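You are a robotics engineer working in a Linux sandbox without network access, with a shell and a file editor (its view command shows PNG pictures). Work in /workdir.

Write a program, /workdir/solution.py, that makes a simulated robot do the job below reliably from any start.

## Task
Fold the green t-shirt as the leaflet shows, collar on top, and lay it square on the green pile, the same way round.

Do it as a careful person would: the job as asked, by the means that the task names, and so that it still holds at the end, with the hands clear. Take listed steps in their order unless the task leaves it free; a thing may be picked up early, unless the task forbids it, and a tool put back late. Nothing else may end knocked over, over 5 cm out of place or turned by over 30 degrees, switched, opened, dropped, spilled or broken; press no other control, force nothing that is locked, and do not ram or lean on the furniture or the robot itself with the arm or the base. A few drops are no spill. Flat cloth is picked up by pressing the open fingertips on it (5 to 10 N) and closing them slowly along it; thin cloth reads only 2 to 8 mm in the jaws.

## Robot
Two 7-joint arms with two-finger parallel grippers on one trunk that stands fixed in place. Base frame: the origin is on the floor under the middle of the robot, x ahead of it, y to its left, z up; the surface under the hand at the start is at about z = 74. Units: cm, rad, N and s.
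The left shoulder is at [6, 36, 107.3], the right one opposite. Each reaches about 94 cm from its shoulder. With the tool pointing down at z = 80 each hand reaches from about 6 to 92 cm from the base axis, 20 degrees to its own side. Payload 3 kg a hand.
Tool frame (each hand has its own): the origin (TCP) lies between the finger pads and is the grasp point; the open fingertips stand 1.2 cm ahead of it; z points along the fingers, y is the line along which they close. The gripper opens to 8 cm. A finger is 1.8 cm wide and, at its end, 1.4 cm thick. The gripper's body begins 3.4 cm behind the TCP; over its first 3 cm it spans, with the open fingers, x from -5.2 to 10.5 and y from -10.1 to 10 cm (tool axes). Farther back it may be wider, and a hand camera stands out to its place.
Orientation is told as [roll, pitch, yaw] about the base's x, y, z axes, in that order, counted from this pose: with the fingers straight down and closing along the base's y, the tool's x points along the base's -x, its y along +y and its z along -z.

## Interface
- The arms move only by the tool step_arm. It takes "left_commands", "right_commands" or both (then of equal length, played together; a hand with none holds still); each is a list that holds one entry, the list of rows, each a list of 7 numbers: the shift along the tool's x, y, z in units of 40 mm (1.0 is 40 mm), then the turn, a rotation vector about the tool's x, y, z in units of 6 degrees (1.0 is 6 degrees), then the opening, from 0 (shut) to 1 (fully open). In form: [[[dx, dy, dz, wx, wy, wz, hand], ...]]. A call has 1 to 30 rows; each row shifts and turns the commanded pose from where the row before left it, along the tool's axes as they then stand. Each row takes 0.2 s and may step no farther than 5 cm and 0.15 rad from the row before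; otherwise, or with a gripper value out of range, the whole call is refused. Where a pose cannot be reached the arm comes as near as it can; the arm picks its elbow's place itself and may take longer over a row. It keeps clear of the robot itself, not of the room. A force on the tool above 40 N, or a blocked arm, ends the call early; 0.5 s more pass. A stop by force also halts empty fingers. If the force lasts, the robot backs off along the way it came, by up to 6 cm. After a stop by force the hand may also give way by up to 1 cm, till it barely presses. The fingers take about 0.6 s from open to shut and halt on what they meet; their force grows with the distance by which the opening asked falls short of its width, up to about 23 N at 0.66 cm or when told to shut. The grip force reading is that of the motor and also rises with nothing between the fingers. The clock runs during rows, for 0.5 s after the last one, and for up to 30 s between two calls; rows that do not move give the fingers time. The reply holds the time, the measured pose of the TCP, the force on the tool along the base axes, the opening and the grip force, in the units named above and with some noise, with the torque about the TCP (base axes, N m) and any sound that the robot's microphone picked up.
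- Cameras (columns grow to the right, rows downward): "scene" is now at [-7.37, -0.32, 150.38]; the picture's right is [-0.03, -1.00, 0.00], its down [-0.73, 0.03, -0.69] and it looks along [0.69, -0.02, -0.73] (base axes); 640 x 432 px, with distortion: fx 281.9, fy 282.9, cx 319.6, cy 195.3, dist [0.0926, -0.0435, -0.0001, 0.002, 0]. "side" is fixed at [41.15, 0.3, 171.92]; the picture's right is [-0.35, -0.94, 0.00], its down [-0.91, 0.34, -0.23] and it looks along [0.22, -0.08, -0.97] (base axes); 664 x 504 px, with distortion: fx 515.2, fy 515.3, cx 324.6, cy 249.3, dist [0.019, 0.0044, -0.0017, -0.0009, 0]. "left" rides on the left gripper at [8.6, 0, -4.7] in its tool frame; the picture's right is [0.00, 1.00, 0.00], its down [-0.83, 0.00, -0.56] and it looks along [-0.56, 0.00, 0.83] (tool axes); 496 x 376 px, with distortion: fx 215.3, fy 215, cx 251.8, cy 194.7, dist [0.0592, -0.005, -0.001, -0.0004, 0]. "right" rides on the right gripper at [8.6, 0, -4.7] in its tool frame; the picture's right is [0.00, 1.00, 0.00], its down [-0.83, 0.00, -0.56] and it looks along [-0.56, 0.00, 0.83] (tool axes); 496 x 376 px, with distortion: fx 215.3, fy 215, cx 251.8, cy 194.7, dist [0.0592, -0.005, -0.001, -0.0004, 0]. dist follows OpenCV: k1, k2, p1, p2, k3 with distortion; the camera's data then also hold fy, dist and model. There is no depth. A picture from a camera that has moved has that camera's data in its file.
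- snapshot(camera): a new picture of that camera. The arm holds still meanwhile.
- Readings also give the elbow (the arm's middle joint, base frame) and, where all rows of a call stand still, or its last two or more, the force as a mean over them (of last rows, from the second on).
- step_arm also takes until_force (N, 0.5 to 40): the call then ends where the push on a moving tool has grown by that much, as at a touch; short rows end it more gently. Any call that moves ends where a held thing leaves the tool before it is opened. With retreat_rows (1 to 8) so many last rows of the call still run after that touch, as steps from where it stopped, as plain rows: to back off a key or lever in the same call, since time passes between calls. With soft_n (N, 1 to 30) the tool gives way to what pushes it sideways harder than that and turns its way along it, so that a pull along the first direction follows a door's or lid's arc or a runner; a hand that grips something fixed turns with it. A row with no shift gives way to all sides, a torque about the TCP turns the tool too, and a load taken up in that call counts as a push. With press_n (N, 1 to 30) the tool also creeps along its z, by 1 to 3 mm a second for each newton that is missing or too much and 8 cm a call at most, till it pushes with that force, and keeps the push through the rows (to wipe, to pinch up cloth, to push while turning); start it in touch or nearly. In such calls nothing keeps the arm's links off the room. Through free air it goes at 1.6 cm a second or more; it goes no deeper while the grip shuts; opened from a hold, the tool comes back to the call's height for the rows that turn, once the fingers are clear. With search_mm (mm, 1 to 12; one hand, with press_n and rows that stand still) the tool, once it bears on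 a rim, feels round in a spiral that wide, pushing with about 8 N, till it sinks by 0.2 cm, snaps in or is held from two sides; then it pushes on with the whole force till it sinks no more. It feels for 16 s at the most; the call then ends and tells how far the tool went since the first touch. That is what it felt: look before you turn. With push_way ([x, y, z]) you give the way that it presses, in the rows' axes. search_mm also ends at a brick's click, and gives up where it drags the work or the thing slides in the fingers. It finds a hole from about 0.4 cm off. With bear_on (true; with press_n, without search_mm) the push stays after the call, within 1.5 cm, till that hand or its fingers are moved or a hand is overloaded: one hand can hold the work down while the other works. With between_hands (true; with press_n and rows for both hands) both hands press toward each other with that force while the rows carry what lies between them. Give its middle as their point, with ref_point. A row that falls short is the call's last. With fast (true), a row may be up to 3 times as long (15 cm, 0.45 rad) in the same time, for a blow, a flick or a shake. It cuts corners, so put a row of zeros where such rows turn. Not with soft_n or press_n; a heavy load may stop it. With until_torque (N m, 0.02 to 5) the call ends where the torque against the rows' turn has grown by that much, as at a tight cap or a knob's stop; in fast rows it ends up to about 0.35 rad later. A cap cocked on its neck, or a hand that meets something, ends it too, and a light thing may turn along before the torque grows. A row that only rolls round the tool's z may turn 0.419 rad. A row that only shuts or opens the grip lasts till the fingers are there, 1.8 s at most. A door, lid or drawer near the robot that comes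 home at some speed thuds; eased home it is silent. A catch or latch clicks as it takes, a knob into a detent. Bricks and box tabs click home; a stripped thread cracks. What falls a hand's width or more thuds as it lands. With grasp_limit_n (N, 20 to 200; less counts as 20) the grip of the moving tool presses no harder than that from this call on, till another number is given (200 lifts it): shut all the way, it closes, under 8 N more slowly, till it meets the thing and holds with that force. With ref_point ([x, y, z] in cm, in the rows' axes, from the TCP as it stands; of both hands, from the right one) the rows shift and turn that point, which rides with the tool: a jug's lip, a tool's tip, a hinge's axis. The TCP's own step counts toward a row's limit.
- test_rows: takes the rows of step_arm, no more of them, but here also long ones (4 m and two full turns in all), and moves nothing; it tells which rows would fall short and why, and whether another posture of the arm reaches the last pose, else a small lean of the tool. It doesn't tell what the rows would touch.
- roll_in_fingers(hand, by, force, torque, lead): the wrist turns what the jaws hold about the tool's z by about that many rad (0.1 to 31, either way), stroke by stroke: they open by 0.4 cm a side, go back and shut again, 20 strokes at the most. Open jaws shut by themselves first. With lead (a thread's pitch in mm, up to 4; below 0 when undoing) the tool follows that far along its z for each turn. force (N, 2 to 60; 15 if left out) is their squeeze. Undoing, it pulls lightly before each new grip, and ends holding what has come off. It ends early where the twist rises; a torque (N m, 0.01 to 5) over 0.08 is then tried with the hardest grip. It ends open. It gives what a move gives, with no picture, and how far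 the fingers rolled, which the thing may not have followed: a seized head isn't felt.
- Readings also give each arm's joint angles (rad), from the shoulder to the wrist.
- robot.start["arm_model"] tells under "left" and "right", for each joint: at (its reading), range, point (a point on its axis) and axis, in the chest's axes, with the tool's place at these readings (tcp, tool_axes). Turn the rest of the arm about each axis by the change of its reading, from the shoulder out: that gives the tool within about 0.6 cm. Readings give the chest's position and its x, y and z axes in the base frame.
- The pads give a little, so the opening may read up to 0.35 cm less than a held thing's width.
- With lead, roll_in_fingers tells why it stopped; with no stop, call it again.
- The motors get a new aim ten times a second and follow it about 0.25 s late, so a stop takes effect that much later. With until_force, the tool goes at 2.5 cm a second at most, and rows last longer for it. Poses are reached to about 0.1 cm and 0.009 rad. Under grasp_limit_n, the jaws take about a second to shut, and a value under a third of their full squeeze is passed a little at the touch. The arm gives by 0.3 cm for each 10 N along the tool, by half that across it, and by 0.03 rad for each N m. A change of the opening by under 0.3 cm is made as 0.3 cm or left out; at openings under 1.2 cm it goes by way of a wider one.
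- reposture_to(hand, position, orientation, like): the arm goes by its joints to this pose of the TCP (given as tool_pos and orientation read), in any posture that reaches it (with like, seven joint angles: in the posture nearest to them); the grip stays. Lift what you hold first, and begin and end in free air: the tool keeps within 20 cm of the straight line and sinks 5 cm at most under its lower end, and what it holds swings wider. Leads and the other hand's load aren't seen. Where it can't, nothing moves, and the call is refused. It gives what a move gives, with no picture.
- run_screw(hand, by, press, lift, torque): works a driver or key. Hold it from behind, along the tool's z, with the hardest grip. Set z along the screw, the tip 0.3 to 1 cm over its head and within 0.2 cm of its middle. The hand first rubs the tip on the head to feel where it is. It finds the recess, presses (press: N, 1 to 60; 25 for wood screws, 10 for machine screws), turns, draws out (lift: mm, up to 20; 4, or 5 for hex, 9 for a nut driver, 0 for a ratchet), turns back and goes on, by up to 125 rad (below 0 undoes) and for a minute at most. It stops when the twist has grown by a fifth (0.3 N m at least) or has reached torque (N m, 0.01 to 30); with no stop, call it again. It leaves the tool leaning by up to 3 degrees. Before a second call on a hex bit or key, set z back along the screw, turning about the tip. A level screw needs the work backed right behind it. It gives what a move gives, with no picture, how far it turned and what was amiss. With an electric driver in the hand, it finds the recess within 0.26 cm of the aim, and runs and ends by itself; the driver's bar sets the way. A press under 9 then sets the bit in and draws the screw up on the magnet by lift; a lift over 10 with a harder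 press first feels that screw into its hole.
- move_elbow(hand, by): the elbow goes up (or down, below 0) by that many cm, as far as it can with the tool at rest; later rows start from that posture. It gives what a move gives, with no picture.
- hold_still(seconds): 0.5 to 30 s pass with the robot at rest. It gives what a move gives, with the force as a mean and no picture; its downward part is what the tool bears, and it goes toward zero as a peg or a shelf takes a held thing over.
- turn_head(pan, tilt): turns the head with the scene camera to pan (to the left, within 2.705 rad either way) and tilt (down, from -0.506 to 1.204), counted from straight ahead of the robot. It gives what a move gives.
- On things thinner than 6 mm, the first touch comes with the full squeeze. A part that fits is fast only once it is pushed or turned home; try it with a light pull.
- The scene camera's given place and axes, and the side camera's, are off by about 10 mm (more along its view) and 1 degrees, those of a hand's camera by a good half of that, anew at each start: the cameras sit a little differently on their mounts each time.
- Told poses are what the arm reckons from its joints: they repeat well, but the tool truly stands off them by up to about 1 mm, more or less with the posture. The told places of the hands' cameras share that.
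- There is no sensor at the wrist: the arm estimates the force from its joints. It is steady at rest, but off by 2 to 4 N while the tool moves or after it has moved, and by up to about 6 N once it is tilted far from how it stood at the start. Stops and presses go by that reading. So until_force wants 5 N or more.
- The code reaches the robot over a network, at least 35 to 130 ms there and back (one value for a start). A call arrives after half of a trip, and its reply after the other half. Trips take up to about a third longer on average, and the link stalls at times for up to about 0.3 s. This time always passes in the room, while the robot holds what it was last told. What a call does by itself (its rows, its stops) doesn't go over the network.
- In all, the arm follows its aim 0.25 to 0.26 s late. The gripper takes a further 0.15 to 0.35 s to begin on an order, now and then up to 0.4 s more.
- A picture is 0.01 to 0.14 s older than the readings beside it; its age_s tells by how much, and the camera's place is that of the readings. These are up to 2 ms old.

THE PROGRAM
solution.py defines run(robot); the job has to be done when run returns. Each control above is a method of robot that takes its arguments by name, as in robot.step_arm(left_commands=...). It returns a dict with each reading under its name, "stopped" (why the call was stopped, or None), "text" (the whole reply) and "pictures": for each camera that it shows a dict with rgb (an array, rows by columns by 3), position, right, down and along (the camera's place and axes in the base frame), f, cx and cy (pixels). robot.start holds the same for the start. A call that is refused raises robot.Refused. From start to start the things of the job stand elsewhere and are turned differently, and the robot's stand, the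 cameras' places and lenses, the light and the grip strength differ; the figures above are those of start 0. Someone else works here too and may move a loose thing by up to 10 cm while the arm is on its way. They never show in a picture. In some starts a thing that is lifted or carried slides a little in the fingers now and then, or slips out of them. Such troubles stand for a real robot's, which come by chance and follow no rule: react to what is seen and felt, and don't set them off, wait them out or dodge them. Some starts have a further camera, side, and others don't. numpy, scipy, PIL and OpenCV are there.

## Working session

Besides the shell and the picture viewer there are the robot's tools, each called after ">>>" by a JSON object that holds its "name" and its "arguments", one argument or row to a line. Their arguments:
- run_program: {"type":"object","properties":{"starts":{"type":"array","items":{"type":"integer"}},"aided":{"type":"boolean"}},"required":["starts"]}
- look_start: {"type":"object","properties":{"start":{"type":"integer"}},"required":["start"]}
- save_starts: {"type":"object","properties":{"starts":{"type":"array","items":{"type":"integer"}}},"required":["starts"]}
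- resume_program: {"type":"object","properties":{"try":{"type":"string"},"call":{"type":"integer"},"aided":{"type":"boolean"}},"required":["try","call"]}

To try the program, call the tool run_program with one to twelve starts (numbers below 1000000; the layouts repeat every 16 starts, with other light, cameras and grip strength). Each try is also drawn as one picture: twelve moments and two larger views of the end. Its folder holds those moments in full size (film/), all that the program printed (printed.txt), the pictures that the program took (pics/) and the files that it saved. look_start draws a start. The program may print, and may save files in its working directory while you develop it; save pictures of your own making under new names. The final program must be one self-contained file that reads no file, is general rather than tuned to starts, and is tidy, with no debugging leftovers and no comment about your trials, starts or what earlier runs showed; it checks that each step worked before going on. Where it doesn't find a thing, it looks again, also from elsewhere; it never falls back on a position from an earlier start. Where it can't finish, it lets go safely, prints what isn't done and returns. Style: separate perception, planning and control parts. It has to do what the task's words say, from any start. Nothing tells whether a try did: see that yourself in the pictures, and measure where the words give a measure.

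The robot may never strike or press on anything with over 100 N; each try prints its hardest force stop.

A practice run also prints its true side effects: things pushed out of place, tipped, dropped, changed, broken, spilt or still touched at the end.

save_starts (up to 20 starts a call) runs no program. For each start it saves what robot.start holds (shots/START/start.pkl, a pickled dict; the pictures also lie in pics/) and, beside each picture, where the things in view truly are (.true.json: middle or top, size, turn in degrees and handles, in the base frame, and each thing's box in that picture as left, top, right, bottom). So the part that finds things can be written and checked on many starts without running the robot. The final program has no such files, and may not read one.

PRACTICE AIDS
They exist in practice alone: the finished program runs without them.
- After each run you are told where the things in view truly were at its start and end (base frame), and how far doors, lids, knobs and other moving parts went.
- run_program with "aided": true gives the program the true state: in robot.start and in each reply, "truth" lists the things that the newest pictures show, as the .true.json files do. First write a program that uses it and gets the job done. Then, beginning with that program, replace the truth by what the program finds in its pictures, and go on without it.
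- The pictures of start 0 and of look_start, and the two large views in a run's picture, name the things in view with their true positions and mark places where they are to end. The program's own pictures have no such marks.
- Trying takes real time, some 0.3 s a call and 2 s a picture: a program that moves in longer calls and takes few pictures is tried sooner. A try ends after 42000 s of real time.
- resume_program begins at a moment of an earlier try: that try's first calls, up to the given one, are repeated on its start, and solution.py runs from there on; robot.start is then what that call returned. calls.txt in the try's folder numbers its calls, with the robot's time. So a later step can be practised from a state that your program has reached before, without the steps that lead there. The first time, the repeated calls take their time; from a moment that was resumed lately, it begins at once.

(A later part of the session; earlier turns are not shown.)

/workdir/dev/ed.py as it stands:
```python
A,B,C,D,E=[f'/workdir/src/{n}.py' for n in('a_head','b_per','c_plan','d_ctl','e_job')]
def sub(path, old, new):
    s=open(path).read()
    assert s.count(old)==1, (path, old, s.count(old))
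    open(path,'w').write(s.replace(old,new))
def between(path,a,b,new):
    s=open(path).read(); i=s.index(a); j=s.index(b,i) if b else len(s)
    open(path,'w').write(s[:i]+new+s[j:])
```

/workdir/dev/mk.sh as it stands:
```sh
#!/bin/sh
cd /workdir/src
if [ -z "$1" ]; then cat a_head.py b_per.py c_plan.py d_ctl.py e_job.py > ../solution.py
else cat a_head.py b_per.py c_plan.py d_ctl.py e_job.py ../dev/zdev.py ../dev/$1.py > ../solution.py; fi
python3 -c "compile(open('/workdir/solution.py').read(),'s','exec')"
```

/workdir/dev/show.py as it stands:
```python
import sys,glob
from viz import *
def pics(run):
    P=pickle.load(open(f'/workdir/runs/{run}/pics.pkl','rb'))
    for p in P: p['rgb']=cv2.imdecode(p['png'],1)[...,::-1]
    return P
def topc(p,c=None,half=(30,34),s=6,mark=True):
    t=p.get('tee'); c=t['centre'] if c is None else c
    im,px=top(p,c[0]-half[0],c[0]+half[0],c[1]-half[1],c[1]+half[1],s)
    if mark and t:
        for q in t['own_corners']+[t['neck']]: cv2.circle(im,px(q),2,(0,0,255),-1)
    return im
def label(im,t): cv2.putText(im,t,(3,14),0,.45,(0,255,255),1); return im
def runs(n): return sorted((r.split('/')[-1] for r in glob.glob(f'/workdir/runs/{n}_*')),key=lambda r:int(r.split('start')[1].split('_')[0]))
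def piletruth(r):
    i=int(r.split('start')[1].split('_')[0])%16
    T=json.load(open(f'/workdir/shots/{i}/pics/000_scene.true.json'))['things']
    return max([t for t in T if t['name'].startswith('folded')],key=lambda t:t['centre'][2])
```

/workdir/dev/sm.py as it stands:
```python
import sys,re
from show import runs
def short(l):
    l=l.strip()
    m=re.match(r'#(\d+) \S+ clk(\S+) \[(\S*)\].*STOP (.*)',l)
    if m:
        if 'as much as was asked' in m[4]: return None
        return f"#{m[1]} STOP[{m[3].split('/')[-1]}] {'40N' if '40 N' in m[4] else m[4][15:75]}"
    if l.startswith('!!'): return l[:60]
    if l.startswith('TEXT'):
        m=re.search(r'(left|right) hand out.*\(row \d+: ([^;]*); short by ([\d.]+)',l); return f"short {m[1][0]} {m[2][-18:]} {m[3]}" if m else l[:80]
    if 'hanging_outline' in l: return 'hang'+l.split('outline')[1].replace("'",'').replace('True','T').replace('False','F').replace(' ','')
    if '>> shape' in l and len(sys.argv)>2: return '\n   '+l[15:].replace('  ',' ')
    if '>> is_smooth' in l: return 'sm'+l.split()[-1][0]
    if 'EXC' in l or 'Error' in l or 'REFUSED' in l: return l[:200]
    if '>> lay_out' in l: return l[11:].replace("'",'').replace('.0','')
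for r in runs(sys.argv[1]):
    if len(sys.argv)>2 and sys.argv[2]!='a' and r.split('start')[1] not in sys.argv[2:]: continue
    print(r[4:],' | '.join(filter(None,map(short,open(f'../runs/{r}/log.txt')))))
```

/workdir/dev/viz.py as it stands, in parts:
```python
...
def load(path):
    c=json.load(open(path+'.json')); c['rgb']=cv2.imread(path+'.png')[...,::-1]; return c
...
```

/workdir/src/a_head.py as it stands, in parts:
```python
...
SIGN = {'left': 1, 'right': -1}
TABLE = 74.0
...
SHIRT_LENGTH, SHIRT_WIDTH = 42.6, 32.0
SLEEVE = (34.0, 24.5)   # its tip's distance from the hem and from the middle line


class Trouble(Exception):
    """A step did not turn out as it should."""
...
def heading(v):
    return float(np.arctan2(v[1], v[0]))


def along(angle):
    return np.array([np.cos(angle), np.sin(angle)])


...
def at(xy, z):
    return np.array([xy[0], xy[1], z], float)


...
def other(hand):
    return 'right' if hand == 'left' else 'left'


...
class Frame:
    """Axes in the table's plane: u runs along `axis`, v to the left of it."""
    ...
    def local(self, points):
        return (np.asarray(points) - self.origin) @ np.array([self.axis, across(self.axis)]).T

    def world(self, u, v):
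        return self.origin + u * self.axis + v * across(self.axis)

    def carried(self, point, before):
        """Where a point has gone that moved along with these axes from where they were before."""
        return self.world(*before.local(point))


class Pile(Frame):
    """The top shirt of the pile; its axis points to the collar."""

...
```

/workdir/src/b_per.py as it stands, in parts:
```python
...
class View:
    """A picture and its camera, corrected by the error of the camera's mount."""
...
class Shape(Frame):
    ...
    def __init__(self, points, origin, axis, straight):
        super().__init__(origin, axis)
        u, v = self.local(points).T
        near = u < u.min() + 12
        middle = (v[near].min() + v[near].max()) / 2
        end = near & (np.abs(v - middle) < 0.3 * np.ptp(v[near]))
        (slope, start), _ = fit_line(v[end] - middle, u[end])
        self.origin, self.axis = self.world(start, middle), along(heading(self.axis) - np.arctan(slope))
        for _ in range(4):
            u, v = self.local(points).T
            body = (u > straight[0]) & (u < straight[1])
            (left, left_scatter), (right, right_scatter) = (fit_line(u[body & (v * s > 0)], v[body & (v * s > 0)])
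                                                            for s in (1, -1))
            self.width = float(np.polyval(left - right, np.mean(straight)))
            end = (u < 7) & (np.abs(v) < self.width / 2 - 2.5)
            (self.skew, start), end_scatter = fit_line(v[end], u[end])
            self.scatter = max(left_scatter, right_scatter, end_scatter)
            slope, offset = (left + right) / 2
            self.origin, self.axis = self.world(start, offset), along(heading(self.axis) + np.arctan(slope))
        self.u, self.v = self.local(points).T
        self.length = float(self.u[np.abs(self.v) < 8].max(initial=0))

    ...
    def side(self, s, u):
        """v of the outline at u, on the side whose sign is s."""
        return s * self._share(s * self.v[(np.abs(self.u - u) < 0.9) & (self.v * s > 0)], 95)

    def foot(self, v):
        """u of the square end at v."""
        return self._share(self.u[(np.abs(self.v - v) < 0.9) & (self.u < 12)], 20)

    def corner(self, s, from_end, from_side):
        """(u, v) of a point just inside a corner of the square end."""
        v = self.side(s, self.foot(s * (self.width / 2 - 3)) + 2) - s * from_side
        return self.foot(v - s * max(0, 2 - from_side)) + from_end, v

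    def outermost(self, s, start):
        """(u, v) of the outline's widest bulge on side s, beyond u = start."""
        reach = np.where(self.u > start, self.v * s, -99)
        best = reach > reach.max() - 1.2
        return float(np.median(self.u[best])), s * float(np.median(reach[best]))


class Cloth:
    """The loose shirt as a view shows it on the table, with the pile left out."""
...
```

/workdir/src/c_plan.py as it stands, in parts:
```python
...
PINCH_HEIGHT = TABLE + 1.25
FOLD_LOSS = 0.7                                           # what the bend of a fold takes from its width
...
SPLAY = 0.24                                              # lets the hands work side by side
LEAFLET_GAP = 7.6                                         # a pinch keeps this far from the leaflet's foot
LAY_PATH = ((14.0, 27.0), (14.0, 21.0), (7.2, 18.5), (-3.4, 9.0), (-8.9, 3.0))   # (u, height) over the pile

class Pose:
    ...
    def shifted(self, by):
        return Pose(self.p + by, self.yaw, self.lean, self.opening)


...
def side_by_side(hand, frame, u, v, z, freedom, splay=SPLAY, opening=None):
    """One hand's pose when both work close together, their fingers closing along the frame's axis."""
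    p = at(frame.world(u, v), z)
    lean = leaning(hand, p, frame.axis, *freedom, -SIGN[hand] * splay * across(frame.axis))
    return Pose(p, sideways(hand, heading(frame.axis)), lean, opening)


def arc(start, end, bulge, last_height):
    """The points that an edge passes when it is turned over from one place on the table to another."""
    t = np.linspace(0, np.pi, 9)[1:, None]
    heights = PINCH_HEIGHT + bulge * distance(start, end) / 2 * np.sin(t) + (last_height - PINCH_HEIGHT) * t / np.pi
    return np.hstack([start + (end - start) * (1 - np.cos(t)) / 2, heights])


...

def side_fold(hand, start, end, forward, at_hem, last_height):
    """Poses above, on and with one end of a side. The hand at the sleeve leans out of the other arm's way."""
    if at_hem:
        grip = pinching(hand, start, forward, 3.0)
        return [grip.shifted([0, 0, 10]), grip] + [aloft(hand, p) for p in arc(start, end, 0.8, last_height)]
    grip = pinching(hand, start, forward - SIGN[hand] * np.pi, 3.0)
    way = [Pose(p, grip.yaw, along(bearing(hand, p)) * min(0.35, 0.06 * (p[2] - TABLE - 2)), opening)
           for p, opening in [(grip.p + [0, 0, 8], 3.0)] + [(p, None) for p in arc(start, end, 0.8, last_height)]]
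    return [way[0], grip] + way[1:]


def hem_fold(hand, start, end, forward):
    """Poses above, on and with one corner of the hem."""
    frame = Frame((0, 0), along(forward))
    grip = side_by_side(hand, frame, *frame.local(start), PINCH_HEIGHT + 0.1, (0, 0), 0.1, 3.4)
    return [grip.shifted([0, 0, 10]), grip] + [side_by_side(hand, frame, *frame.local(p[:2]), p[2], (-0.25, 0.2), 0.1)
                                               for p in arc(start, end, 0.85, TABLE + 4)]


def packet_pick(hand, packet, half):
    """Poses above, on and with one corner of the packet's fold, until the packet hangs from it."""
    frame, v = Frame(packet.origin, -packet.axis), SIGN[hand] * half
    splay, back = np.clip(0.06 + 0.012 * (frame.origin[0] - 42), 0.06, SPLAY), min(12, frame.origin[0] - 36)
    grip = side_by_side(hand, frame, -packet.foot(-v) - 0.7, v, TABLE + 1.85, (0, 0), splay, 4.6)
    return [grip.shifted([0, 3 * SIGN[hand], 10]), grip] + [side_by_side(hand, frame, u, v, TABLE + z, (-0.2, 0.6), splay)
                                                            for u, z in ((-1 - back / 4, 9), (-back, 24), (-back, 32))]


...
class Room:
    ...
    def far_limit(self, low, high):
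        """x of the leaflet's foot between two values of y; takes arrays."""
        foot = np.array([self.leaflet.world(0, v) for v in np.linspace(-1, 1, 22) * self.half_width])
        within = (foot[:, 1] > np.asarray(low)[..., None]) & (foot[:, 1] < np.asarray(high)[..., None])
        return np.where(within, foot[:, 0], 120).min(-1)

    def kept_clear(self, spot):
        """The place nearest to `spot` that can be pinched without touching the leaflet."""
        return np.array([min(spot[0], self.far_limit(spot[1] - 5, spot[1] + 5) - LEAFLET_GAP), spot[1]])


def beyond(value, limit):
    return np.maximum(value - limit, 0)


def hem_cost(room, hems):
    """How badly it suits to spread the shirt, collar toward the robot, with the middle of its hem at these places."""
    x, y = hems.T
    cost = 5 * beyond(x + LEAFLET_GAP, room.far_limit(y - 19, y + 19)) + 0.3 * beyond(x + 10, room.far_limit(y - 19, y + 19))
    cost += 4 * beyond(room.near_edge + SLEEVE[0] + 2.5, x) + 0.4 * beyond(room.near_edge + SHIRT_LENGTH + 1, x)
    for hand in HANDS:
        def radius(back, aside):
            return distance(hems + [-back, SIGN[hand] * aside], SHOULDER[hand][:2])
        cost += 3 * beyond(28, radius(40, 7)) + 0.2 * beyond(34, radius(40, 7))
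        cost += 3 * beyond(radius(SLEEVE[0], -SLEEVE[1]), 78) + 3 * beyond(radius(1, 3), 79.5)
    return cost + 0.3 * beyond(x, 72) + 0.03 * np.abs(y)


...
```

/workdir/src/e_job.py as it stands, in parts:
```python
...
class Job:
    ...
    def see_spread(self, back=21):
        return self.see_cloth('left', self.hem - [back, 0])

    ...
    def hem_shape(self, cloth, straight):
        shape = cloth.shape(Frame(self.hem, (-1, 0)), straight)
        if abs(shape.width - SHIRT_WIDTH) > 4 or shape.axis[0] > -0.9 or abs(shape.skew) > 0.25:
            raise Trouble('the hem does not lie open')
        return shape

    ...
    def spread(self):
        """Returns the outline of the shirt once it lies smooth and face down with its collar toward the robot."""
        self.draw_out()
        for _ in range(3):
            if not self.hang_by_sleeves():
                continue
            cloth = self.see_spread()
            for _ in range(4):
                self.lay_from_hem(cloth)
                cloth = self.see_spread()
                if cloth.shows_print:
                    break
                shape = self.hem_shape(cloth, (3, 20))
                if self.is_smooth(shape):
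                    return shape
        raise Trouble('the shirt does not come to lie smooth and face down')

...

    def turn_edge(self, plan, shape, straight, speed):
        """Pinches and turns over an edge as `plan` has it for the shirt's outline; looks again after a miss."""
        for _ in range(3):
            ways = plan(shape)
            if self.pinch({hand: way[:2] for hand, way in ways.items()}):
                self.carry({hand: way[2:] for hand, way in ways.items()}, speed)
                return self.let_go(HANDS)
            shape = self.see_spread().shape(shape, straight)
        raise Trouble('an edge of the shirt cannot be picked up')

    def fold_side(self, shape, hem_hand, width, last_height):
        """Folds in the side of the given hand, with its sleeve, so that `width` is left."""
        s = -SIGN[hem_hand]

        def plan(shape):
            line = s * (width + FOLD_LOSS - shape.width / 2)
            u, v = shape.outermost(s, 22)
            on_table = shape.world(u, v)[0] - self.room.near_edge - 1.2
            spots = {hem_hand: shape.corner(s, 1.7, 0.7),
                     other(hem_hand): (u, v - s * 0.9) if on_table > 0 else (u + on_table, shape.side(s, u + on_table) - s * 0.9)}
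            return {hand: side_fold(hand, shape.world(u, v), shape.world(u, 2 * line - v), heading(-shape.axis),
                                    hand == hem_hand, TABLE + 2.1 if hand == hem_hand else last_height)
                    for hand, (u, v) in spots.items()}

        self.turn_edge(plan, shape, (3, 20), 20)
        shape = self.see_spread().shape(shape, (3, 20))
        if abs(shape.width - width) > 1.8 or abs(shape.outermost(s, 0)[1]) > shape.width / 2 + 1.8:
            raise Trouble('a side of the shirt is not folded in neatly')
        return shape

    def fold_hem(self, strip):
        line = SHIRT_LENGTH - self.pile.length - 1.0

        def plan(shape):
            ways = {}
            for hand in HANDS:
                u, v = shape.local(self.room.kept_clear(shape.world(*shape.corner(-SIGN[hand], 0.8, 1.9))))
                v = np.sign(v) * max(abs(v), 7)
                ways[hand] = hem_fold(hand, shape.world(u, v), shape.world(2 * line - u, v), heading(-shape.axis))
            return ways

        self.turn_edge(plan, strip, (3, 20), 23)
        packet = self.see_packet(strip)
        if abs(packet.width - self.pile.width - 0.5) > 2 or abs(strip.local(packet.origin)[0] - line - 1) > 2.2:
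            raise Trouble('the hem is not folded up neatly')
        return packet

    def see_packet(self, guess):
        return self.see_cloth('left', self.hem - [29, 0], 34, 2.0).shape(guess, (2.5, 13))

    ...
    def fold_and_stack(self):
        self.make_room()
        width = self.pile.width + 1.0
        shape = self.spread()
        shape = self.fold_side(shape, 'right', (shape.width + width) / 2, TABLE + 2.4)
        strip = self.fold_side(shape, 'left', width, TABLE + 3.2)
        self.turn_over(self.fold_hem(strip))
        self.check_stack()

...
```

```bash
cd /workdir; cp -r src src_021; cd dev; cat > /tmp/e1.py <<'EOF'
import sys; sys.path.insert(0,'/workdir/dev')
from ed import *
# ---- D
sub(C,"LEAFLET_GAP = 7.6                                         # a pinch keeps this far from the leaflet's foot\n",
"""LEAFLET_GAP = 8.3                                         # a pinch keeps this far from the leaflet's foot
TAPER = 0.075                                             # the folded sides draw together toward the hem, to stay hidden
HEM_LIFT, HEM_DRAG = 22.0, 10.5                           # lifting the hem so high draws the shirt on by so much
""")
sub(C,"cost = 5 * beyond(x + LEAFLET_GAP, room.far_limit(y - 19, y + 19)) + 0.3 * beyond(x + 10, room.far_limit(y - 19, y + 19))",
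"""gap = room.far_limit(y - 19, y + 19) - x
    cost = 5 * beyond(LEAFLET_GAP - 0.7, gap) + 0.3 * beyond(10, gap)""")
# ---- A
between(C,"def hem_fold(","def packet_pick(",'''def hem_fold(hand, start, end, forward):
    """Poses above, on and with one corner of the hem. It goes straight up first, which draws the collar end
    well on to the table."""
    frame = Frame((0, 0), along(forward))
    drag = HEM_DRAG * frame.axis
    grip = side_by_side(hand, frame, *frame.local(start), PINCH_HEIGHT + 0.1, (0, 0), 0.1, 3.4)
    way = [at(start - frame.axis * back, TABLE + z) for back, z in ((0.5, 8), (1, 15), (1, HEM_LIFT))]
    way += list(arc(start + drag, end + drag, 0.85, TABLE + 4)[3:])
    return [grip.shifted([0, 0, 10]), grip] + [side_by_side(hand, frame, *frame.local(p[:2]), p[2], (-0.25, 0.2), 0.1)
                                               for p in way]


''')
# ---- C
sub(C,"grip = side_by_side(hand, frame, -packet.foot(-v) - 0.7, v,","foot = (packet.foot(half) + packet.foot(-half)) / 2\n    grip = side_by_side(hand, frame, -foot - 0.7, v,")
# ---- B
sub(B,"""            self.width = float(np.polyval(left - right, np.mean(straight)))
""","""            self.widths = np.poly1d(left - right)
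            self.width = float(self.widths(np.mean(straight)))
""")
sub(A,'''        return self.world(*before.local(point))
''','''        return self.world(*before.local(point))

    def mirrored(self, point):
        return self.world(*self.local(point) * [1, -1])
''')
sub(C,"def side_fold(",'''def strip_width(pile, u):
    """How wide the shirt is to be, so far from its hem, once both sides are folded in."""
    return pile.width + 1.0 - TAPER * (SLEEVE[0] - u)


def side_crease(shape, s, pile, first):
    """The line along which side s is folded in: the first goes by the shirt's middle, the second by the first."""
    def point(u):
        width = strip_width(pile, u)
        return shape.world(u, s * (FOLD_LOSS + (width / 2 if first else width - shape.widths(u) / 2)))

    return Frame(point(0), point(SLEEVE[0]) - point(0))


def side_fold(''')
between(E,"    def fold_side(","    def fold_hem(",'''    def fold_side(self, shape, hem_hand, first):
        """Folds in the side of the given hand, with its sleeve."""
        s, sleeve_height = -SIGN[hem_hand], TABLE + (2.4 if first else 3.2)

        def plan(shape):
            crease = side_crease(shape, s, self.pile, first)
            u, v = shape.outermost(s, 22)
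            overhang = self.room.near_edge + 1.2 - shape.world(u, v)[0]
            if overhang > 0:
                u, v = u - overhang, shape.side(s, u - overhang)
            spots = {hem_hand: self.room.kept_clear(shape.world(*shape.corner(s, 1.7, 0.7))),
                     other(hem_hand): shape.world(u, v - s * 0.9)}
            return {hand: side_fold(hand, spot, crease.mirrored(spot), heading(-shape.axis), hand == hem_hand,
                                    TABLE + 2.1 if hand == hem_hand else sleeve_height) for hand, spot in spots.items()}

        width = strip_width(self.pile, np.mean(BODY))
        if first:
            width = (width + shape.width) / 2
        self.turn_edge(plan, shape, 20)
        shape = self.see_spread().shape(shape, BODY)
        if abs(shape.width - width) > 1.8 or abs(shape.outermost(s, 0)[1]) > shape.widths(SLEEVE[0]) / 2 + 1.8:
            raise Trouble('a side of the shirt is not folded in neatly')
        return shape

''')
sub(A,"SLEEVE = (34.0, 24.5)   # its tip's distance from the hem and from the middle line\n",
"SLEEVE = (34.0, 24.5)   # its tip's distance from the hem and from the middle line\nBODY = (3.0, 20.0)      # between these distances from the hem the sides are straight\n")
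sub(E,"def turn_edge(self, plan, shape, straight, speed):","def turn_edge(self, plan, shape, speed):")
sub(E,"shape = self.see_spread().shape(shape, straight)","shape = self.see_spread().shape(shape, BODY)")
sub(E,"self.turn_edge(plan, strip, (3, 20), 23)","self.turn_edge(plan, strip, 19)")
sub(E,"shape = self.hem_shape(cloth, (3, 20))","shape = self.hem_shape(cloth, BODY)")
sub(E,"""        if abs(packet.width - self.pile.width - 0.5) > 2 or abs(strip.local(packet.origin)[0] - line - 1) > 2.2:
""","""        if abs(packet.width - self.pile.width) > 2.2 or abs(packet.length - self.pile.length - 1) > 3:
""")
sub(E,"self.hem - [29, 0], 34, 2.0","self.hem - [29 - HEM_DRAG, 0], 34, 2.0")
sub(E,"""        width = self.pile.width + 1.0
        shape = self.spread()
        shape = self.fold_side(shape, 'right', (shape.width + width) / 2, TABLE + 2.4)
        strip = self.fold_side(shape, 'left', width, TABLE + 3.2)
""","""        shape = self.fold_side(self.spread(), 'right', True)
        strip = self.fold_side(shape, 'left', False)
""")
EOF
python3 /tmp/e1.py; python3 sm.py 021 a | grep -v '^$' | cut -c1-200 | head -90
```

```text
start0 [[69, 10], [48.5, -24.8]] | hang(T,32,l) | 
   o[61.1 13.6] a2.2 w31.5 l30.9 sc0.16 sk-0.01 out[[29.5, 24.9], [28.7, -22.5]] | 
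   o[68.7 9.4] a-1.9 w31.6 l43.9 sc0.14 sk-0.03 out[[29.4, 22.2], [30.3, -19.5]] | smT | 
   o[69.1 11.6] a-3.1 w25.0 l44.0 sc0.13 sk-0.06 out[[32.4, 12.3], [31.1, -16.8]] | 
   o[69.6 9.8] a-1.6 w19.0 l44.3 sc0.31 sk-0.07 out[[32.5, 9.3], [32.0, -9.1]] | 
   o[48.5 10.2] a-2.3 w18.5 l21.8 sc0.20 sk-0.02 out[[15.5, 9.3], [15.5, -8.8]]
start1 [[73, 10], [64.7, -20.3]] | hang(F,32,l) | hang(F,42,l) | hang(F,31,r) | hang(F,41,l) | hang(F,31,r) | hang(T,33,l) | 
   o[69.3 14.2] a0.3 w31.5 l30.4 sc0.12 sk-0.02 out[[28.3, 23.8], [28.6, -23.8]] | hang(F,32,r) | hang(T,33,r) | 
   o[70.2 12.5] a3.6 w31.5 l31.1 sc0.16 sk0.02 out[[30.0, 24.5], [29.8, -23.2]] | 
   o[72.5 9.5] a-0.8 w31.5 l36.2 sc0.12 sk-0.04 out[[33.1, 23.8], [34.5, -19.2]] | smT | 
   o[73. 11.4] a-2.4 w25.4 l36.6 sc0.40 sk-0.06 out[[27.5, 12.4], [35.1, -16.2]] | 
   o[73.3 9.5] a-1.1 w19.3 l38.3 sc0.30 sk-0.06 out[[28.4, 9.5], [28.0, -9.4]] | 
   o[51.8 9.7] a-3.4 w19.4 l18.7 sc0.26 sk0.00 out[[12.8, 9.4], [12.9, -9.5]]
start3 [[73, 8], [50.8, -31.5]] | #56 STOP[stretch] 18 (right hand): the held thing left the tool; the commanded | !! TROUBLE the cloth is not between the fingers | hang(F,34,r) | hang(F,30,r) | hang(
   o[69.2 12.1] a9.6 w31.2 l29.6 sc0.15 sk-0.03 out[[28.9, 24.7], [21.0, -21.8]] | 
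   o[72.5 7.7] a-2.0 w31.3 l35.8 sc0.12 sk-0.03 out[[32.7, 22.8], [35.1, -18.9]] | smT | 
   o[72.4 9.9] a-2.2 w25.2 l36.0 sc0.23 sk-0.05 out[[27.2, 12.5], [35.0, -16.0]] | 
   o[72.5 8. ] a-0.3 w18.5 l38.0 sc0.33 sk-0.06 out[[28.0, 9.2], [28.1, -9.0]] | 
   o[49.9 9.3] a5.4 w18.7 l16.7 sc0.20 sk-0.01 out[[11.8, 9.2], [11.8, -9.2]]
start4 [[62, 2], [45.6, -33.3]] | hang(T,35,r) | 
   o[62.  4.2] a-0.4 w31.8 l31.8 sc0.19 sk0.02 out[[30.3, 24.2], [27.2, -24.2]] | 
   o[61.1 1.8] a-1.9 w31.6 l34.3 sc0.11 sk-0.01 out[[31.1, 18.8], [33.9, -21.5]] | smT | 
   o[61.3 3.7] a-2.4 w25.5 l37.4 sc0.23 sk-0.02 out[[25.6, 12.4], [34.2, -18.8]] | 
   o[61.2 2. ] a-0.4 w19.6 l37.9 sc0.30 sk0.00 out[[26.0, 9.3], [27.9, -9.6]] | 
   o[61.6 1.9] a0.8 w19.7 l37.3 sc0.26 sk0.01 out[[25.9, 9.4], [27.9, -9.8]] | !! TROUBLE the shirt is not to be seen | !! TROUBLE the shirt is not to be seen | !! TROUBLE the shirt is not to be seen 
start10 [[72, 8], [56.2, -26.7]] | hang(T,34,l) | 
   o[68.6 8.6] a-7.1 w31.6 l33.4 sc0.20 sk-0.02 out[[29.9, 22.9], [29.4, -19.7]] | 
   o[71.  7.2] a-0.7 w31.5 l40.7 sc0.12 sk-0.03 out[[33.6, 23.6], [33.5, -18.8]] | smT | 
   o[71.5 9.4] a-2.6 w25.6 l41.1 sc0.13 sk-0.07 out[[30.7, 12.7], [33.7, -15.0]] | 
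   o[71.9 6.5] a-3.7 w18.1 l41.6 sc0.20 sk-0.07 out[[31.2, 9.4], [30.8, -8.8]] | 
   o[50.2 8.7] a-2.3 w18.4 l20.8 sc0.17 sk-0.01 out[[14.8, 9.0], [15.1, -9.0]]
start11 [[59, 0], [45.6, -33.3]] | hang(T,34,l) | 
   o[58.9 1.9] a-4.6 w31.0 l31.6 sc0.27 sk-0.03 out[[28.3, 25.0], [29.9, -24.2]] | 
   o[58.5 0. ] a-0.6 w31.5 l43.5 sc0.14 sk-0.01 out[[30.1, 19.4], [30.6, -18.6]] | smT | 
   o[59.1 1.5] a-3.1 w24.7 l43.7 sc0.82 sk-0.01 out[[32.2, 12.3], [30.7, -15.3]] | 
   o[59.4 -0.4] a-1.1 w18.5 l43.9 sc0.22 sk0.01 out[[32.3, 8.9], [32.1, -9.4]] | 
   o[38.1 -0.6] a-5.4 w17.9 l22.0 sc0.18 sk-0.12 out[[16.5, 9.3], [16.0, -8.6]]
start12 [[66, 6], [52.4, -27.8]] | hang(T,33,l) | 
   o[61.5 9.4] a2.1 w31.8 l31.7 sc0.27 sk-0.05 out[[30.3, 26.2], [28.0, -23.1]] | 
   o[65.9 5.8] a-3.0 w32.0 l40.3 sc0.14 sk-0.03 out[[35.4, 21.5], [34.1, -23.7]] | smT | 
   o[66.1 7.8] a-4.2 w25.7 l39.9 sc0.14 sk-0.04 out[[29.7, 12.6], [34.2, -20.3]] | 
   o[66.4 5.4] a-2.6 w18.4 l41.4 sc0.15 sk-0.07 out[[30.5, 8.9], [30.5, -9.0]] | 
   o[45.5 6. ] a-3.2 w17.8 l20.7 sc0.10 sk-0.02 out[[15.4, 8.7], [15.6, -8.9]]
start13 [[56, 0], [42.4, -40.6]] | hang(F,32,r) | hang(T,30,r) | 
   o[57.3 3.5] a4.9 w31.2 l29.4 sc0.16 sk-0.08 out[[28.6, 25.5], [25.4, -21.9]] | #69 STOP[pinch] 40N | !! TROUBLE a move was cut short (stopped in row 4 (right han | hang(T,31,r) | 
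   o[59.3 0.2] a-0.4 w32.1 l32.5 sc0.33 sk-0.01 out[[28.4, 25.1], [30.2, -23.0]] | hang(F,32,r) | hang(T,30,r) | 
   o[57.1 4. ] a-4.3 w31.9 l28.7 sc0.17 sk-0.05 out[[27.9, 25.0], [25.3, -19.6]] | 
   o[54.5 -0.9] a-1.3 w31.5 l39.8 sc1.48 sk-0.02 out[[30.2, 19.3], [32.4, -20.0]] | smF | 
   o[54.5 -0.9] a-1.2 w31.3 l39.8 sc1.48 sk-0.02 out[[30.2, 19.2], [32.3, -20.0]] | 
   o[55.3 0.2] a-1.2 w31.8 l41.6 sc0.62 sk-0.05 out[[30.5, 19.7], [32.2, -19.7]] | smT | 
   o[56.1 2.3] a-2.8 w25.5 l42.2 sc0.96 sk0.00 out[[32.2, 13.3], [33.3, -16.7]] | 
   o[56.6 -0.3] a-1.3 w18.4 l42.9 sc0.61 sk-0.10 out[[31.7, 9.8], [31.1, -9.6]] | 
   o[35.6 0.3] a-2.7 w19.0 l21.1 sc0.15 sk-0.00 out[[15.1, 9.6], [15.1, -9.5]]
start14 [[71, 10], [67.7, -24.5]] | hang(T,34,r) | 
   o[68.3 12.5] a0.4 w30.9 l30.6 sc0.30 sk-0.03 out[[30.5, 25.1], [29.7, -23.7]] | 
   o[70.5 9.8] a-0.2 w31.5 l40.5 sc0.14 sk-0.01 out[[35.0, 21.2], [33.0, -24.1]] | smT | 
   o[70.7 11.4] a-1.9 w24.6 l39.4 sc0.17 sk-0.03 out[[29.4, 12.0], [33.2, -20.3]] | 
   o[71. 10.1] a0.3 w18.3 l40.6 sc0.19 sk-0.04 out[[29.6, 8.8], [29.9, -9.0]] | 
   o[49.2 10.3] a-1.1 w18.3 l19.9 sc0.21 sk-0.06 out[[14.4, 8.7], [14.0, -8.9]]
start15 [[70, 6], [54.7, -27.4]] | hang(T,36,l) | 
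   o[63.  6.9] a-0.3 w32.2 l31.5 sc0.15 sk-0.03 out[[31.0, 24.9], [29.1, -22.7]] | 
   o[64.2 7.1] a-0.4 w32.1 l31.4 sc0.38 sk-0.04 out[[30.5, 25.0], [29.9, -22.7]] | smF | 
   o[64.2 7.2] a0.5 w32.1 l31.5 sc0.37 sk-0.02 out[[30.7, 24.6], [29.8, -23.1]] | 
   o[69.6 5.6] a-0.3 w31.8 l44.4 sc0.16 sk-0.03 out[[31.4, 21.4], [29.7, -20.5]] | smT | 
   o[69.8 7.6] a-2.3 w25.2 l43.7 sc0.24 sk-0.06 out[[32.6, 12.7], [29.9, -17.1]] | 
   o[70.2 5.3] a-1.3 w18.3 l44.5 sc0.21 sk-0.07 out[[32.7, 9.0], [29.1, -8.9]] | 
   o[49.9 6. ] a-3.1 w18.8 l22.6 sc0.13 sk-0.03 out[[16.4, 9.6], [15.1, -9.1]]
start17 [[74, 10], [64.5, -20.4]] | hang(F,30,r) | hang(T,34,l) | 
   o[72. 12.1] a-4.8 w31.6 l31.8 sc0.16 sk-0.02 out[[29.3, 24.1], [32.1, -22.0]] | 
   o[73.4 9.5] a-1.2 w31.6 l36.8 sc0.12 sk-0.03 out[[32.9, 24.1], [33.7, -23.1]] | smT | 
   o[74.2 10.9] a-3.8 w25.0 l37.7 sc0.16 sk-0.05 out[[28.5, 12.2], [34.5, -19.6]] | 
   o[74.3 8.9] a-2.6 w18.9 l38.8 sc0.26 sk-0.05 out[[29.0, 9.4], [29.0, -8.9]] | 
   o[52.8 9.9] a-1.7 w19.0 l19.4 sc0.29 sk-0.01 out[[12.9, 9.3], [13.8, -9.3]]
start19 [[73, 10], [57.7, -23.1]] | hang(F,19,r) | hang(F,42,l) | hang(F,35,r) | hang(T,34,l) | 
   o[72.1 12.5] a5.2 w32.1 l29.7 sc0.15 sk-0.01 out[[30.6, 24.1], [26.1, -22.3]] | hang(T,32,r) | 
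   o[71.1 15. ] a2.1 w32.1 l31.2 sc0.15 sk0.00 out[[29.8, 23.7], [27.2, -16.9]] | 
   o[72.6 10. ] a-0.1 w32.1 l35.4 sc0.10 sk-0.00 out[[34.7, 20.2], [32.5, -19.6]] | smT | 
   o[72.8 12.1] a-1.5 w25.5 l37.3 sc0.11 sk-0.01 out[[27.0, 12.6], [32.9, -16.3]] | 
   o[73.  9.7] a-0.9 w18.8 l37.4 sc0.22 sk-0.01 out[[27.2, 9.3], [28.1, -9.3]] | 
   o[51.5 10. ] a-2.4 w19.0 l18.0 sc0.14 sk-0.05 out[[11.9, 9.3], [13.1, -9.3]]
```

```bash
cd /workdir/dev; cat > /tmp/e2.py <<'EOF'
import sys; sys.path.insert(0,'/workdir/dev')
from ed import *
sub(E,"self.room.kept_clear(shape.world(*shape.corner(s, 1.7, 0.7))),\n                     other(hem_hand): shape.world(u, v - s * 0.9)}","shape.world(*shape.corner(s, 1.7, 0.7)), other(hem_hand): shape.world(u, v - s * 0.9)}")
sub(E,"abs(packet.length - self.pile.length - 1) > 3:","abs(packet.length - self.pile.length) > 3:")
EOF
python3 /tmp/e2.py; python3 - <<'EOF'
import pickle
P=pickle.load(open('/workdir/runs/021_start12/pics.pkl','rb'))
for t in P[-1]['truth']: print(t)
EOF
cat ev.py; ls /workdir/runs/021_start12; ls /workdir/pics | head -30
```

```text
{'name': 'green t-shirt', 'centre': [51.0, -28.2, 79.5], 'corners': [[59.4, -17.9, 79.3], [39.6, -22.9, 80.4], [44.6, -39.0, 80.9], [64.3, -33.7, 78.6]], 'top_z': 81.6, 'own_corners': [[55.9, -19.5, 78.6], [61.3, -31.3, 78.5], [57.7, -28.5, 79.4], [57.0, -30.6, 79.5]], 'lies_open': 0.28, 'neck': [62.7, -26.0, 78.3]}
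{'name': 'folded green t-shirt', 'centre': [52.3, -27.9, 77.1], 'size': [18.9, 22.9, 2.1], 'yaw': -73.0, 'tilt': 0, 'foot_top_z': [76.1, 78.2]}
{'name': 'folded green t-shirt', 'centre': [53.7, -27.8, 75.0], 'size': [18.9, 22.9, 2.1], 'yaw': -76.0, 'tilt': 0, 'foot_top_z': [73.8, 76.2]}
"""final stack against the truth"""
import sys
from show import *
exec(''.join(open(f'../src/{f}.py').read() for f in('a_head',)))
for r in runs(sys.argv[1]):
    P=pics(r)
    for p in P:
        if not any(k in p['tag'] for k in('check_stack','see_packet','see_stack')) and p is not P[-1]: continue
        t=p['tee']
        if t is None: continue
        if t['centre'][2]<78:
            if 'see_packet' in p['tag']:
                c=np.array(t['corners']); d=[round(float(np.linalg.norm(c[i,:2]-c[(i+1)%4,:2])),1) for i in range(4)]; print(r[4:],'  packet',d,'top',round(t['top_z']-74,1))
            continue
        pl=None
        for q in P[:P.index(p)+1] if False else P:
            f=[x for x in q['truth'] or [] if x['name'].startswith('folded')]
            if f: pl=max(f,key=lambda x:x['centre'][2])
            if q is p: break
        F=Frame(pl['centre'][:2],along(np.radians(pl['yaw']+90)))
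        c=F.local(np.array(t['corners'])[:,:2]); c=c[np.argsort(np.arctan2(c[:,1],c[:,0]))]
        print(r[4:],p['tag'][-11:],'corners',c.round(1).tolist(),'top',round(t['top_z']-78.2,1),'neck',F.local(t['neck'][:2]).round(1),'hem',F.local(np.array(t['own_corners'])[:2,:2]).round(1).tolist(),'pile moved',(F.origin-piletruth(r)['centre'][:2]).round(1),pl['yaw']-piletruth(r)['yaw'])
calls.txt
data.pkl
film
film.png
log.txt
pics
pics.pkl
printed.txt
solution.py
a.png
leaf.png
sc0.png
sc1.png
sc2.png
sc3.png
```

View /workdir/pics/leaf.png

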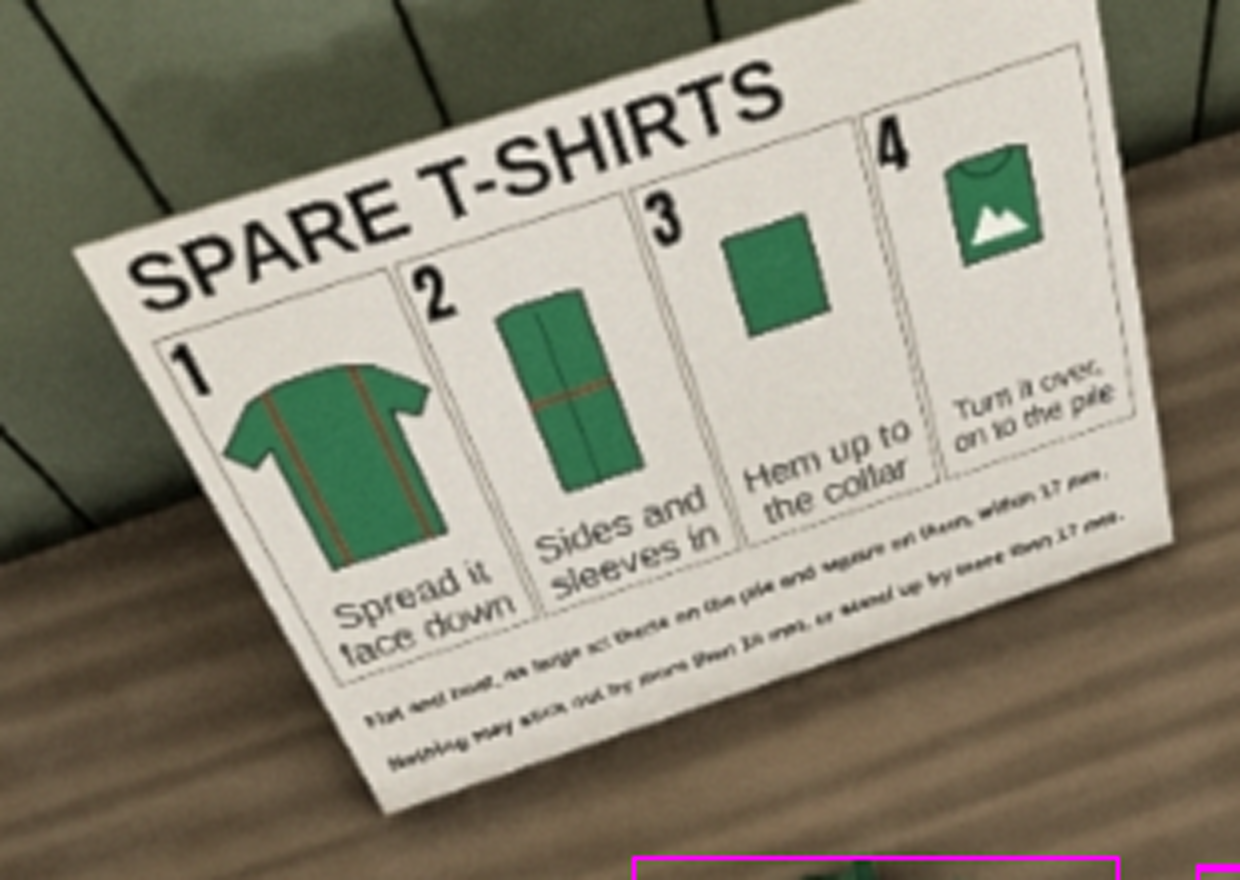

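```bash
cd /workdir/dev; python3 ev.py 021 | grep check_stack | cut -c1-230; cat fs.py pk.py
```

```text
start0 check_stack corners [[-11.0, -8.7], [9.4, -10.0], [9.4, 8.0], [-10.4, 9.2]] top 3.3 neck [ 9.9 -2.3] hem [[7.4, 5.6], [8.5, -6.3]] pile moved [0. 0.] 0.0
start1 check_stack corners [[-11.0, -9.4], [8.5, -10.1], [9.4, 9.5], [-10.8, 9.6]] top 3.3 neck [10.3 -0.2] hem [[6.7, 7.2], [7.0, -5.0]] pile moved [-2.5  0.1] 2.0
start3 check_stack corners [[-10.9, -8.4], [8.1, -10.5], [10.0, 8.8], [-10.5, 9.6]] top 3.6 neck [10.  -0.9] hem [[7.0, 5.5], [7.1, -6.8]] pile moved [ -8.8 -26.4] -3.0
start10 check_stack corners [[-10.5, -8.6], [8.7, -9.0], [7.5, 9.9], [-11.0, 9.1]] top 3.6 neck [9.2 0.7] hem [[6.9, 4.8], [8.8, -4.9]] pile moved [ 2.1 -9.6] -3.0
start11 check_stack corners [[-10.7, -7.9], [10.2, -8.4], [10.3, 8.3], [-9.7, 9.5]] top 3.5 neck [10.6 -0.4] hem [[8.5, 8.0], [7.9, -7.4]] pile moved [  8.4 -27.1] -3.0
start12 check_stack corners [[-10.6, -8.4], [9.8, -9.1], [9.7, 7.5], [-10.7, 8.5]] top 3.4 neck [10.5 -1.2] hem [[5.9, 7.0], [7.6, -5.9]] pile moved [0. 0.] 0.0
start13 check_stack corners [[-11.1, -7.9], [8.6, -9.7], [9.2, 8.8], [-10.9, 9.6]] top 3.8 neck [9.6 0. ] hem [[4.1, 4.9], [7.4, -5.6]] pile moved [-0.8  4.4] 5.0
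start14 check_stack corners [[-10.4, -9.2], [8.3, -9.8], [8.1, 10.5], [-10.7, 8.5]] top 3.7 neck [9.1 0.3] hem [[9.2, 7.3], [9.0, -5.3]] pile moved [  9.3 -22.7] -1.0
start15 check_stack corners [[-10.5, -9.1], [9.7, -11.3], [11.5, 7.2], [-10.1, 8.6]] top 3.9 neck [11.7 -2.7] hem [[4.1, 6.4], [6.0, -9.2]] pile moved [ 1.  16.8] 5.0
start17 check_stack corners [[-10.4, -8.8], [10.0, -7.1], [6.8, 9.6], [-10.7, 8.8]] top 4.1 neck [ 9.2 -1.5] hem [[7.6, 5.9], [7.1, -7.6]] pile moved [-2.8  0. ] 2.0
start19 check_stack corners [[-10.5, -8.6], [10.5, -10.1], [10.0, 7.6], [-10.1, 9.2]] top 3.5 neck [11.2 -1.2] hem [[6.7, 7.8], [8.1, -5.5]] pile moved [ -2.6 -17.7] -4.0
"""fs.py RUN -> final stacks in the pile's true frame (top view at the shirt's height) with the pile's outline"""
import sys
from show import *
exec(''.join(open(f'../src/{f}.py').read() for f in('a_head','b_per','c_plan')))
ims=[];raw=[]
for r in runs(sys.argv[1]):
    P=pics(r); p=P[-1]; t=p['tee']
    if t is None or t['centre'][2]<78.3: continue
    pl=max([x for x in p['truth'] if x['name'].startswith('folded')],key=lambda x:x['centre'][2])
    F=Frame(pl['centre'][:2],along(np.radians(pl['yaw']+90))); v=View(p,p['cam'],p['mount']); c=.09
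    u,w=np.meshgrid(np.arange(16,-16,-c),np.arange(14,-14,-c),indexing='ij')
    pts=F.origin+u[...,None]*F.axis+w[...,None]*across(F.axis)
    im=np.ascontiguousarray(np.clip(v.sample(np.insert(pts,2,79.3,axis=-1))[0][...,::-1]*1.25,0,255).astype(np.uint8)); px=lambda q:(int((14-q[1])/c),int((16-q[0])/c))
    cv2.rectangle(im,px((11.45,9.45)),px((-11.45,-9.45)),(0,0,255),1)
    for q in t['corners']+[t['neck']]: cv2.circle(im,px(F.local(q[:2])),3,(255,0,255),-1)
    ims.append(label(im,f"s{r.split('start')[1]} top {t['top_z']-78.2:.1f}"))
cv2.imwrite('/tmp/a.png',grid(ims,int(sys.argv[2]) if len(sys.argv)>2 else 5))
print({k:v for k,v in t.items()} if t else '', pl)
"""strip and packet in the strip's frame"""
import sys
from show import *
exec(''.join(open(f'../src/{f}.py').read() for f in('a_head','b_per','c_plan')))
ims=[]
for r in runs(sys.argv[1]):
    if len(sys.argv)>2 and r.split('start')[1] not in sys.argv[2].split(','): continue
    A=pics(r); fs=[p for p in A if p['tag'].endswith('fold_side/see_spread')][-1:]+[p for p in A if p['tag'].endswith('see_packet')][-1:]
    if len(fs)<2: continue
    C=np.array(fs[0]['tee']['own_corners']); c=C[:2,:2].mean(0)-[22,0]; row=[]
    for p,(a,b) in zip(fs,((-25,25),(-25,4))):
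        t=p['tee']; cell=.15; H=13
        ch=Chart(View(p,p['cam'],p['mount']),c+(a,-H),c+(b,H),75.3,cell); im=ch.rgb[::-1,::-1,::-1]; im=np.ascontiguousarray(np.clip(im*150/np.median(ch.rgb[ch.green][:,1] if ch.green.any() else 150),0,255).astype(np.uint8))
        for j,q in enumerate(t['own_corners']+[t['neck']]): cv2.circle(im,(int((c[1]+H-q[1])/cell),int((c[0]+b-q[0])/cell)),3,(255,0,255) if j>1 else (0,0,255),-1)
        row.append(label(im[:,:173],f"s{r.split('start')[1]} top {t['top_z']-74:.1f}"))
    ims.append(np.vstack(row)[:526])
cv2.imwrite('/tmp/a.png',grid(ims,9))
```

```bash
cd /workdir/dev; cat > /tmp/e3.py <<'EOF'
import sys; sys.path.insert(0,'/workdir/dev')
from ed import *
sub(E,"line = SHIRT_LENGTH - self.pile.length - 1.0","line = SHIRT_LENGTH - self.pile.length - 1.8")
sub(E,"abs(packet.length - self.pile.length) > 3:","abs(packet.length - self.pile.length - 0.5) > 3.2:")
sub(C,"(-3.4, 9.0), (-8.9, 3.0))","(-3.6, 9.0), (-9.3, 3.0))")
EOF
python3 /tmp/e3.py; sh mk.sh v1; cat fake.py | head -40; cat > /tmp/t.py <<'EOF'
import sys,pickle
sys.path.insert(0,'/workdir/dev')
from show import *
exec(''.join(open(f'/workdir/src/{f}.py').read() for f in('a_head','b_per','c_plan')))
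np.set_printoptions(precision=1,suppress=True)
r='021_start12'
A=pics(r); D=pickle.load(open(f'/workdir/runs/{r}/data.pkl','rb'))
pile=Pile(D['pile']['origin'],D['pile']['axis'],D['pile']['length'],D['pile']['width']); lf=Frame(**D['room']['leaflet'])
sp=[p for p in A if p['tag'].endswith('see_spread')]
hem=D['hem']
for p,first,s in zip(sp[-3:-1],(True,False),(1,-1)):
    c=Cloth(View(p,p['cam'],p['mount']),(20,-40),(90,50),pile,lf,74.6); sh=c.shape(Frame(hem,(-1,0)),BODY)
    cr=side_crease(sh,s,pile,first); print(sh.width,sh.widths,sh.local(cr.origin),sh.local(cr.world(34,0)))
    for q in (sh.corner(s,1.7,.7),sh.outermost(s,22)): print(np.array(q),sh.local(cr.mirrored(sh.world(*q))))
for q in hem_fold('left',np.array([65.,12]),np.array([29.,12]),0.): print(q.p,q.lean.round(2))
EOF
python3 /tmp/t.py
```

```text
"""kinematics-only stand-in for smoke tests"""
import numpy as np, pickle, sys, importlib.util, json, os
from scipy.spatial.transform import Rotation as Rot
D=np.diag([-1.,1,-1])
class Fake:
    class Refused(Exception): pass
    def __init__(s,i):
        s.start=pickle.load(open(f'/workdir/shots/{i}/start.pkl','rb')); s.start['truth']=json.load(open(f'/workdir/shots/{i}/pics/000_scene.true.json'))['things']
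        s.r=dict(s.start); s.clock=0
    def step_arm(s,fast=False,**kw):
        r=dict(s.r)
        for h in('left','right'):
            if h+'_commands' not in kw: continue
            rows=kw[h+'_commands'][0]; assert 1<=len(rows)<=30
            p=np.array(r[h+'_tool_pos'],float); R=Rot.from_euler('xyz',r[h+'_orientation']).as_matrix()@D
            for w in rows:
                w=np.array(w); m=3 if fast else 1
                assert np.linalg.norm(w[:3])*4<=5*m+1e-6 and np.linalg.norm(w[3:6])*np.radians(6)<=.15*m+1e-6,(w,fast)
                p=p+R@w[:3]*4; R=R@Rot.from_rotvec(w[3:6]*np.radians(6)).as_matrix()
            r[h+'_tool_pos']=p.tolist(); r[h+'_orientation']=Rot.from_matrix(R@D).as_euler('xyz').tolist(); r[h+'_gripper_width']=max(.4,8*w[6])
        s.clock+=.2*len(rows)+.5; r['clock']=round(s.clock,1); s.r=r; return r
    def test_rows(s,**kw): return {"text":"","stopped":None}
    def snapshot(s,camera): return {'pictures':{camera:s.start['pictures'][camera]},'stopped':None}
if __name__=='__main__':
    sp=importlib.util.spec_from_file_location('sol','/workdir/solution.py'); m=importlib.util.module_from_spec(sp); sp.loader.exec_module(m)
    os.makedirs('/tmp/f',exist_ok=True); os.chdir('/tmp/f')
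    for i in sys.argv[1:]: m.run(Fake(int(i)))
32.01095306131882  
0.0184 x + 31.8 [-0.   8.9] [34.  10.2]
[ 1.  15.3] [1.5 2.6]
[35.3 21.6] [36.2 -1.1]
25.67617377862404  
-0.02092 x + 25.92 [-0.  -4.1] [33.9 -7. ]
[  1.9 -12.4] [3.3 3.8]
[ 34.2 -20.3] [36.5  6.1]
[65.  12.  85.3] [ 0.  -0.1]
[65.  12.  75.3] [ 0.  -0.1]
[64.5 12.  82. ] [ 0.  -0.1]
[64. 12. 89.] [ 0.  -0.1]
[64. 12. 96.] [ 0.  -0.1]
[57.5 12.  91.9] [ 0.  -0.1]
[50.6 12.  91.1] [ 0.  -0.1]
[44.8 12.  88.1] [ 0.  -0.1]
[40.9 12.  83.5] [ 0.  -0.1]
[39.5 12.  78. ] [ 0.  -0.1]
```

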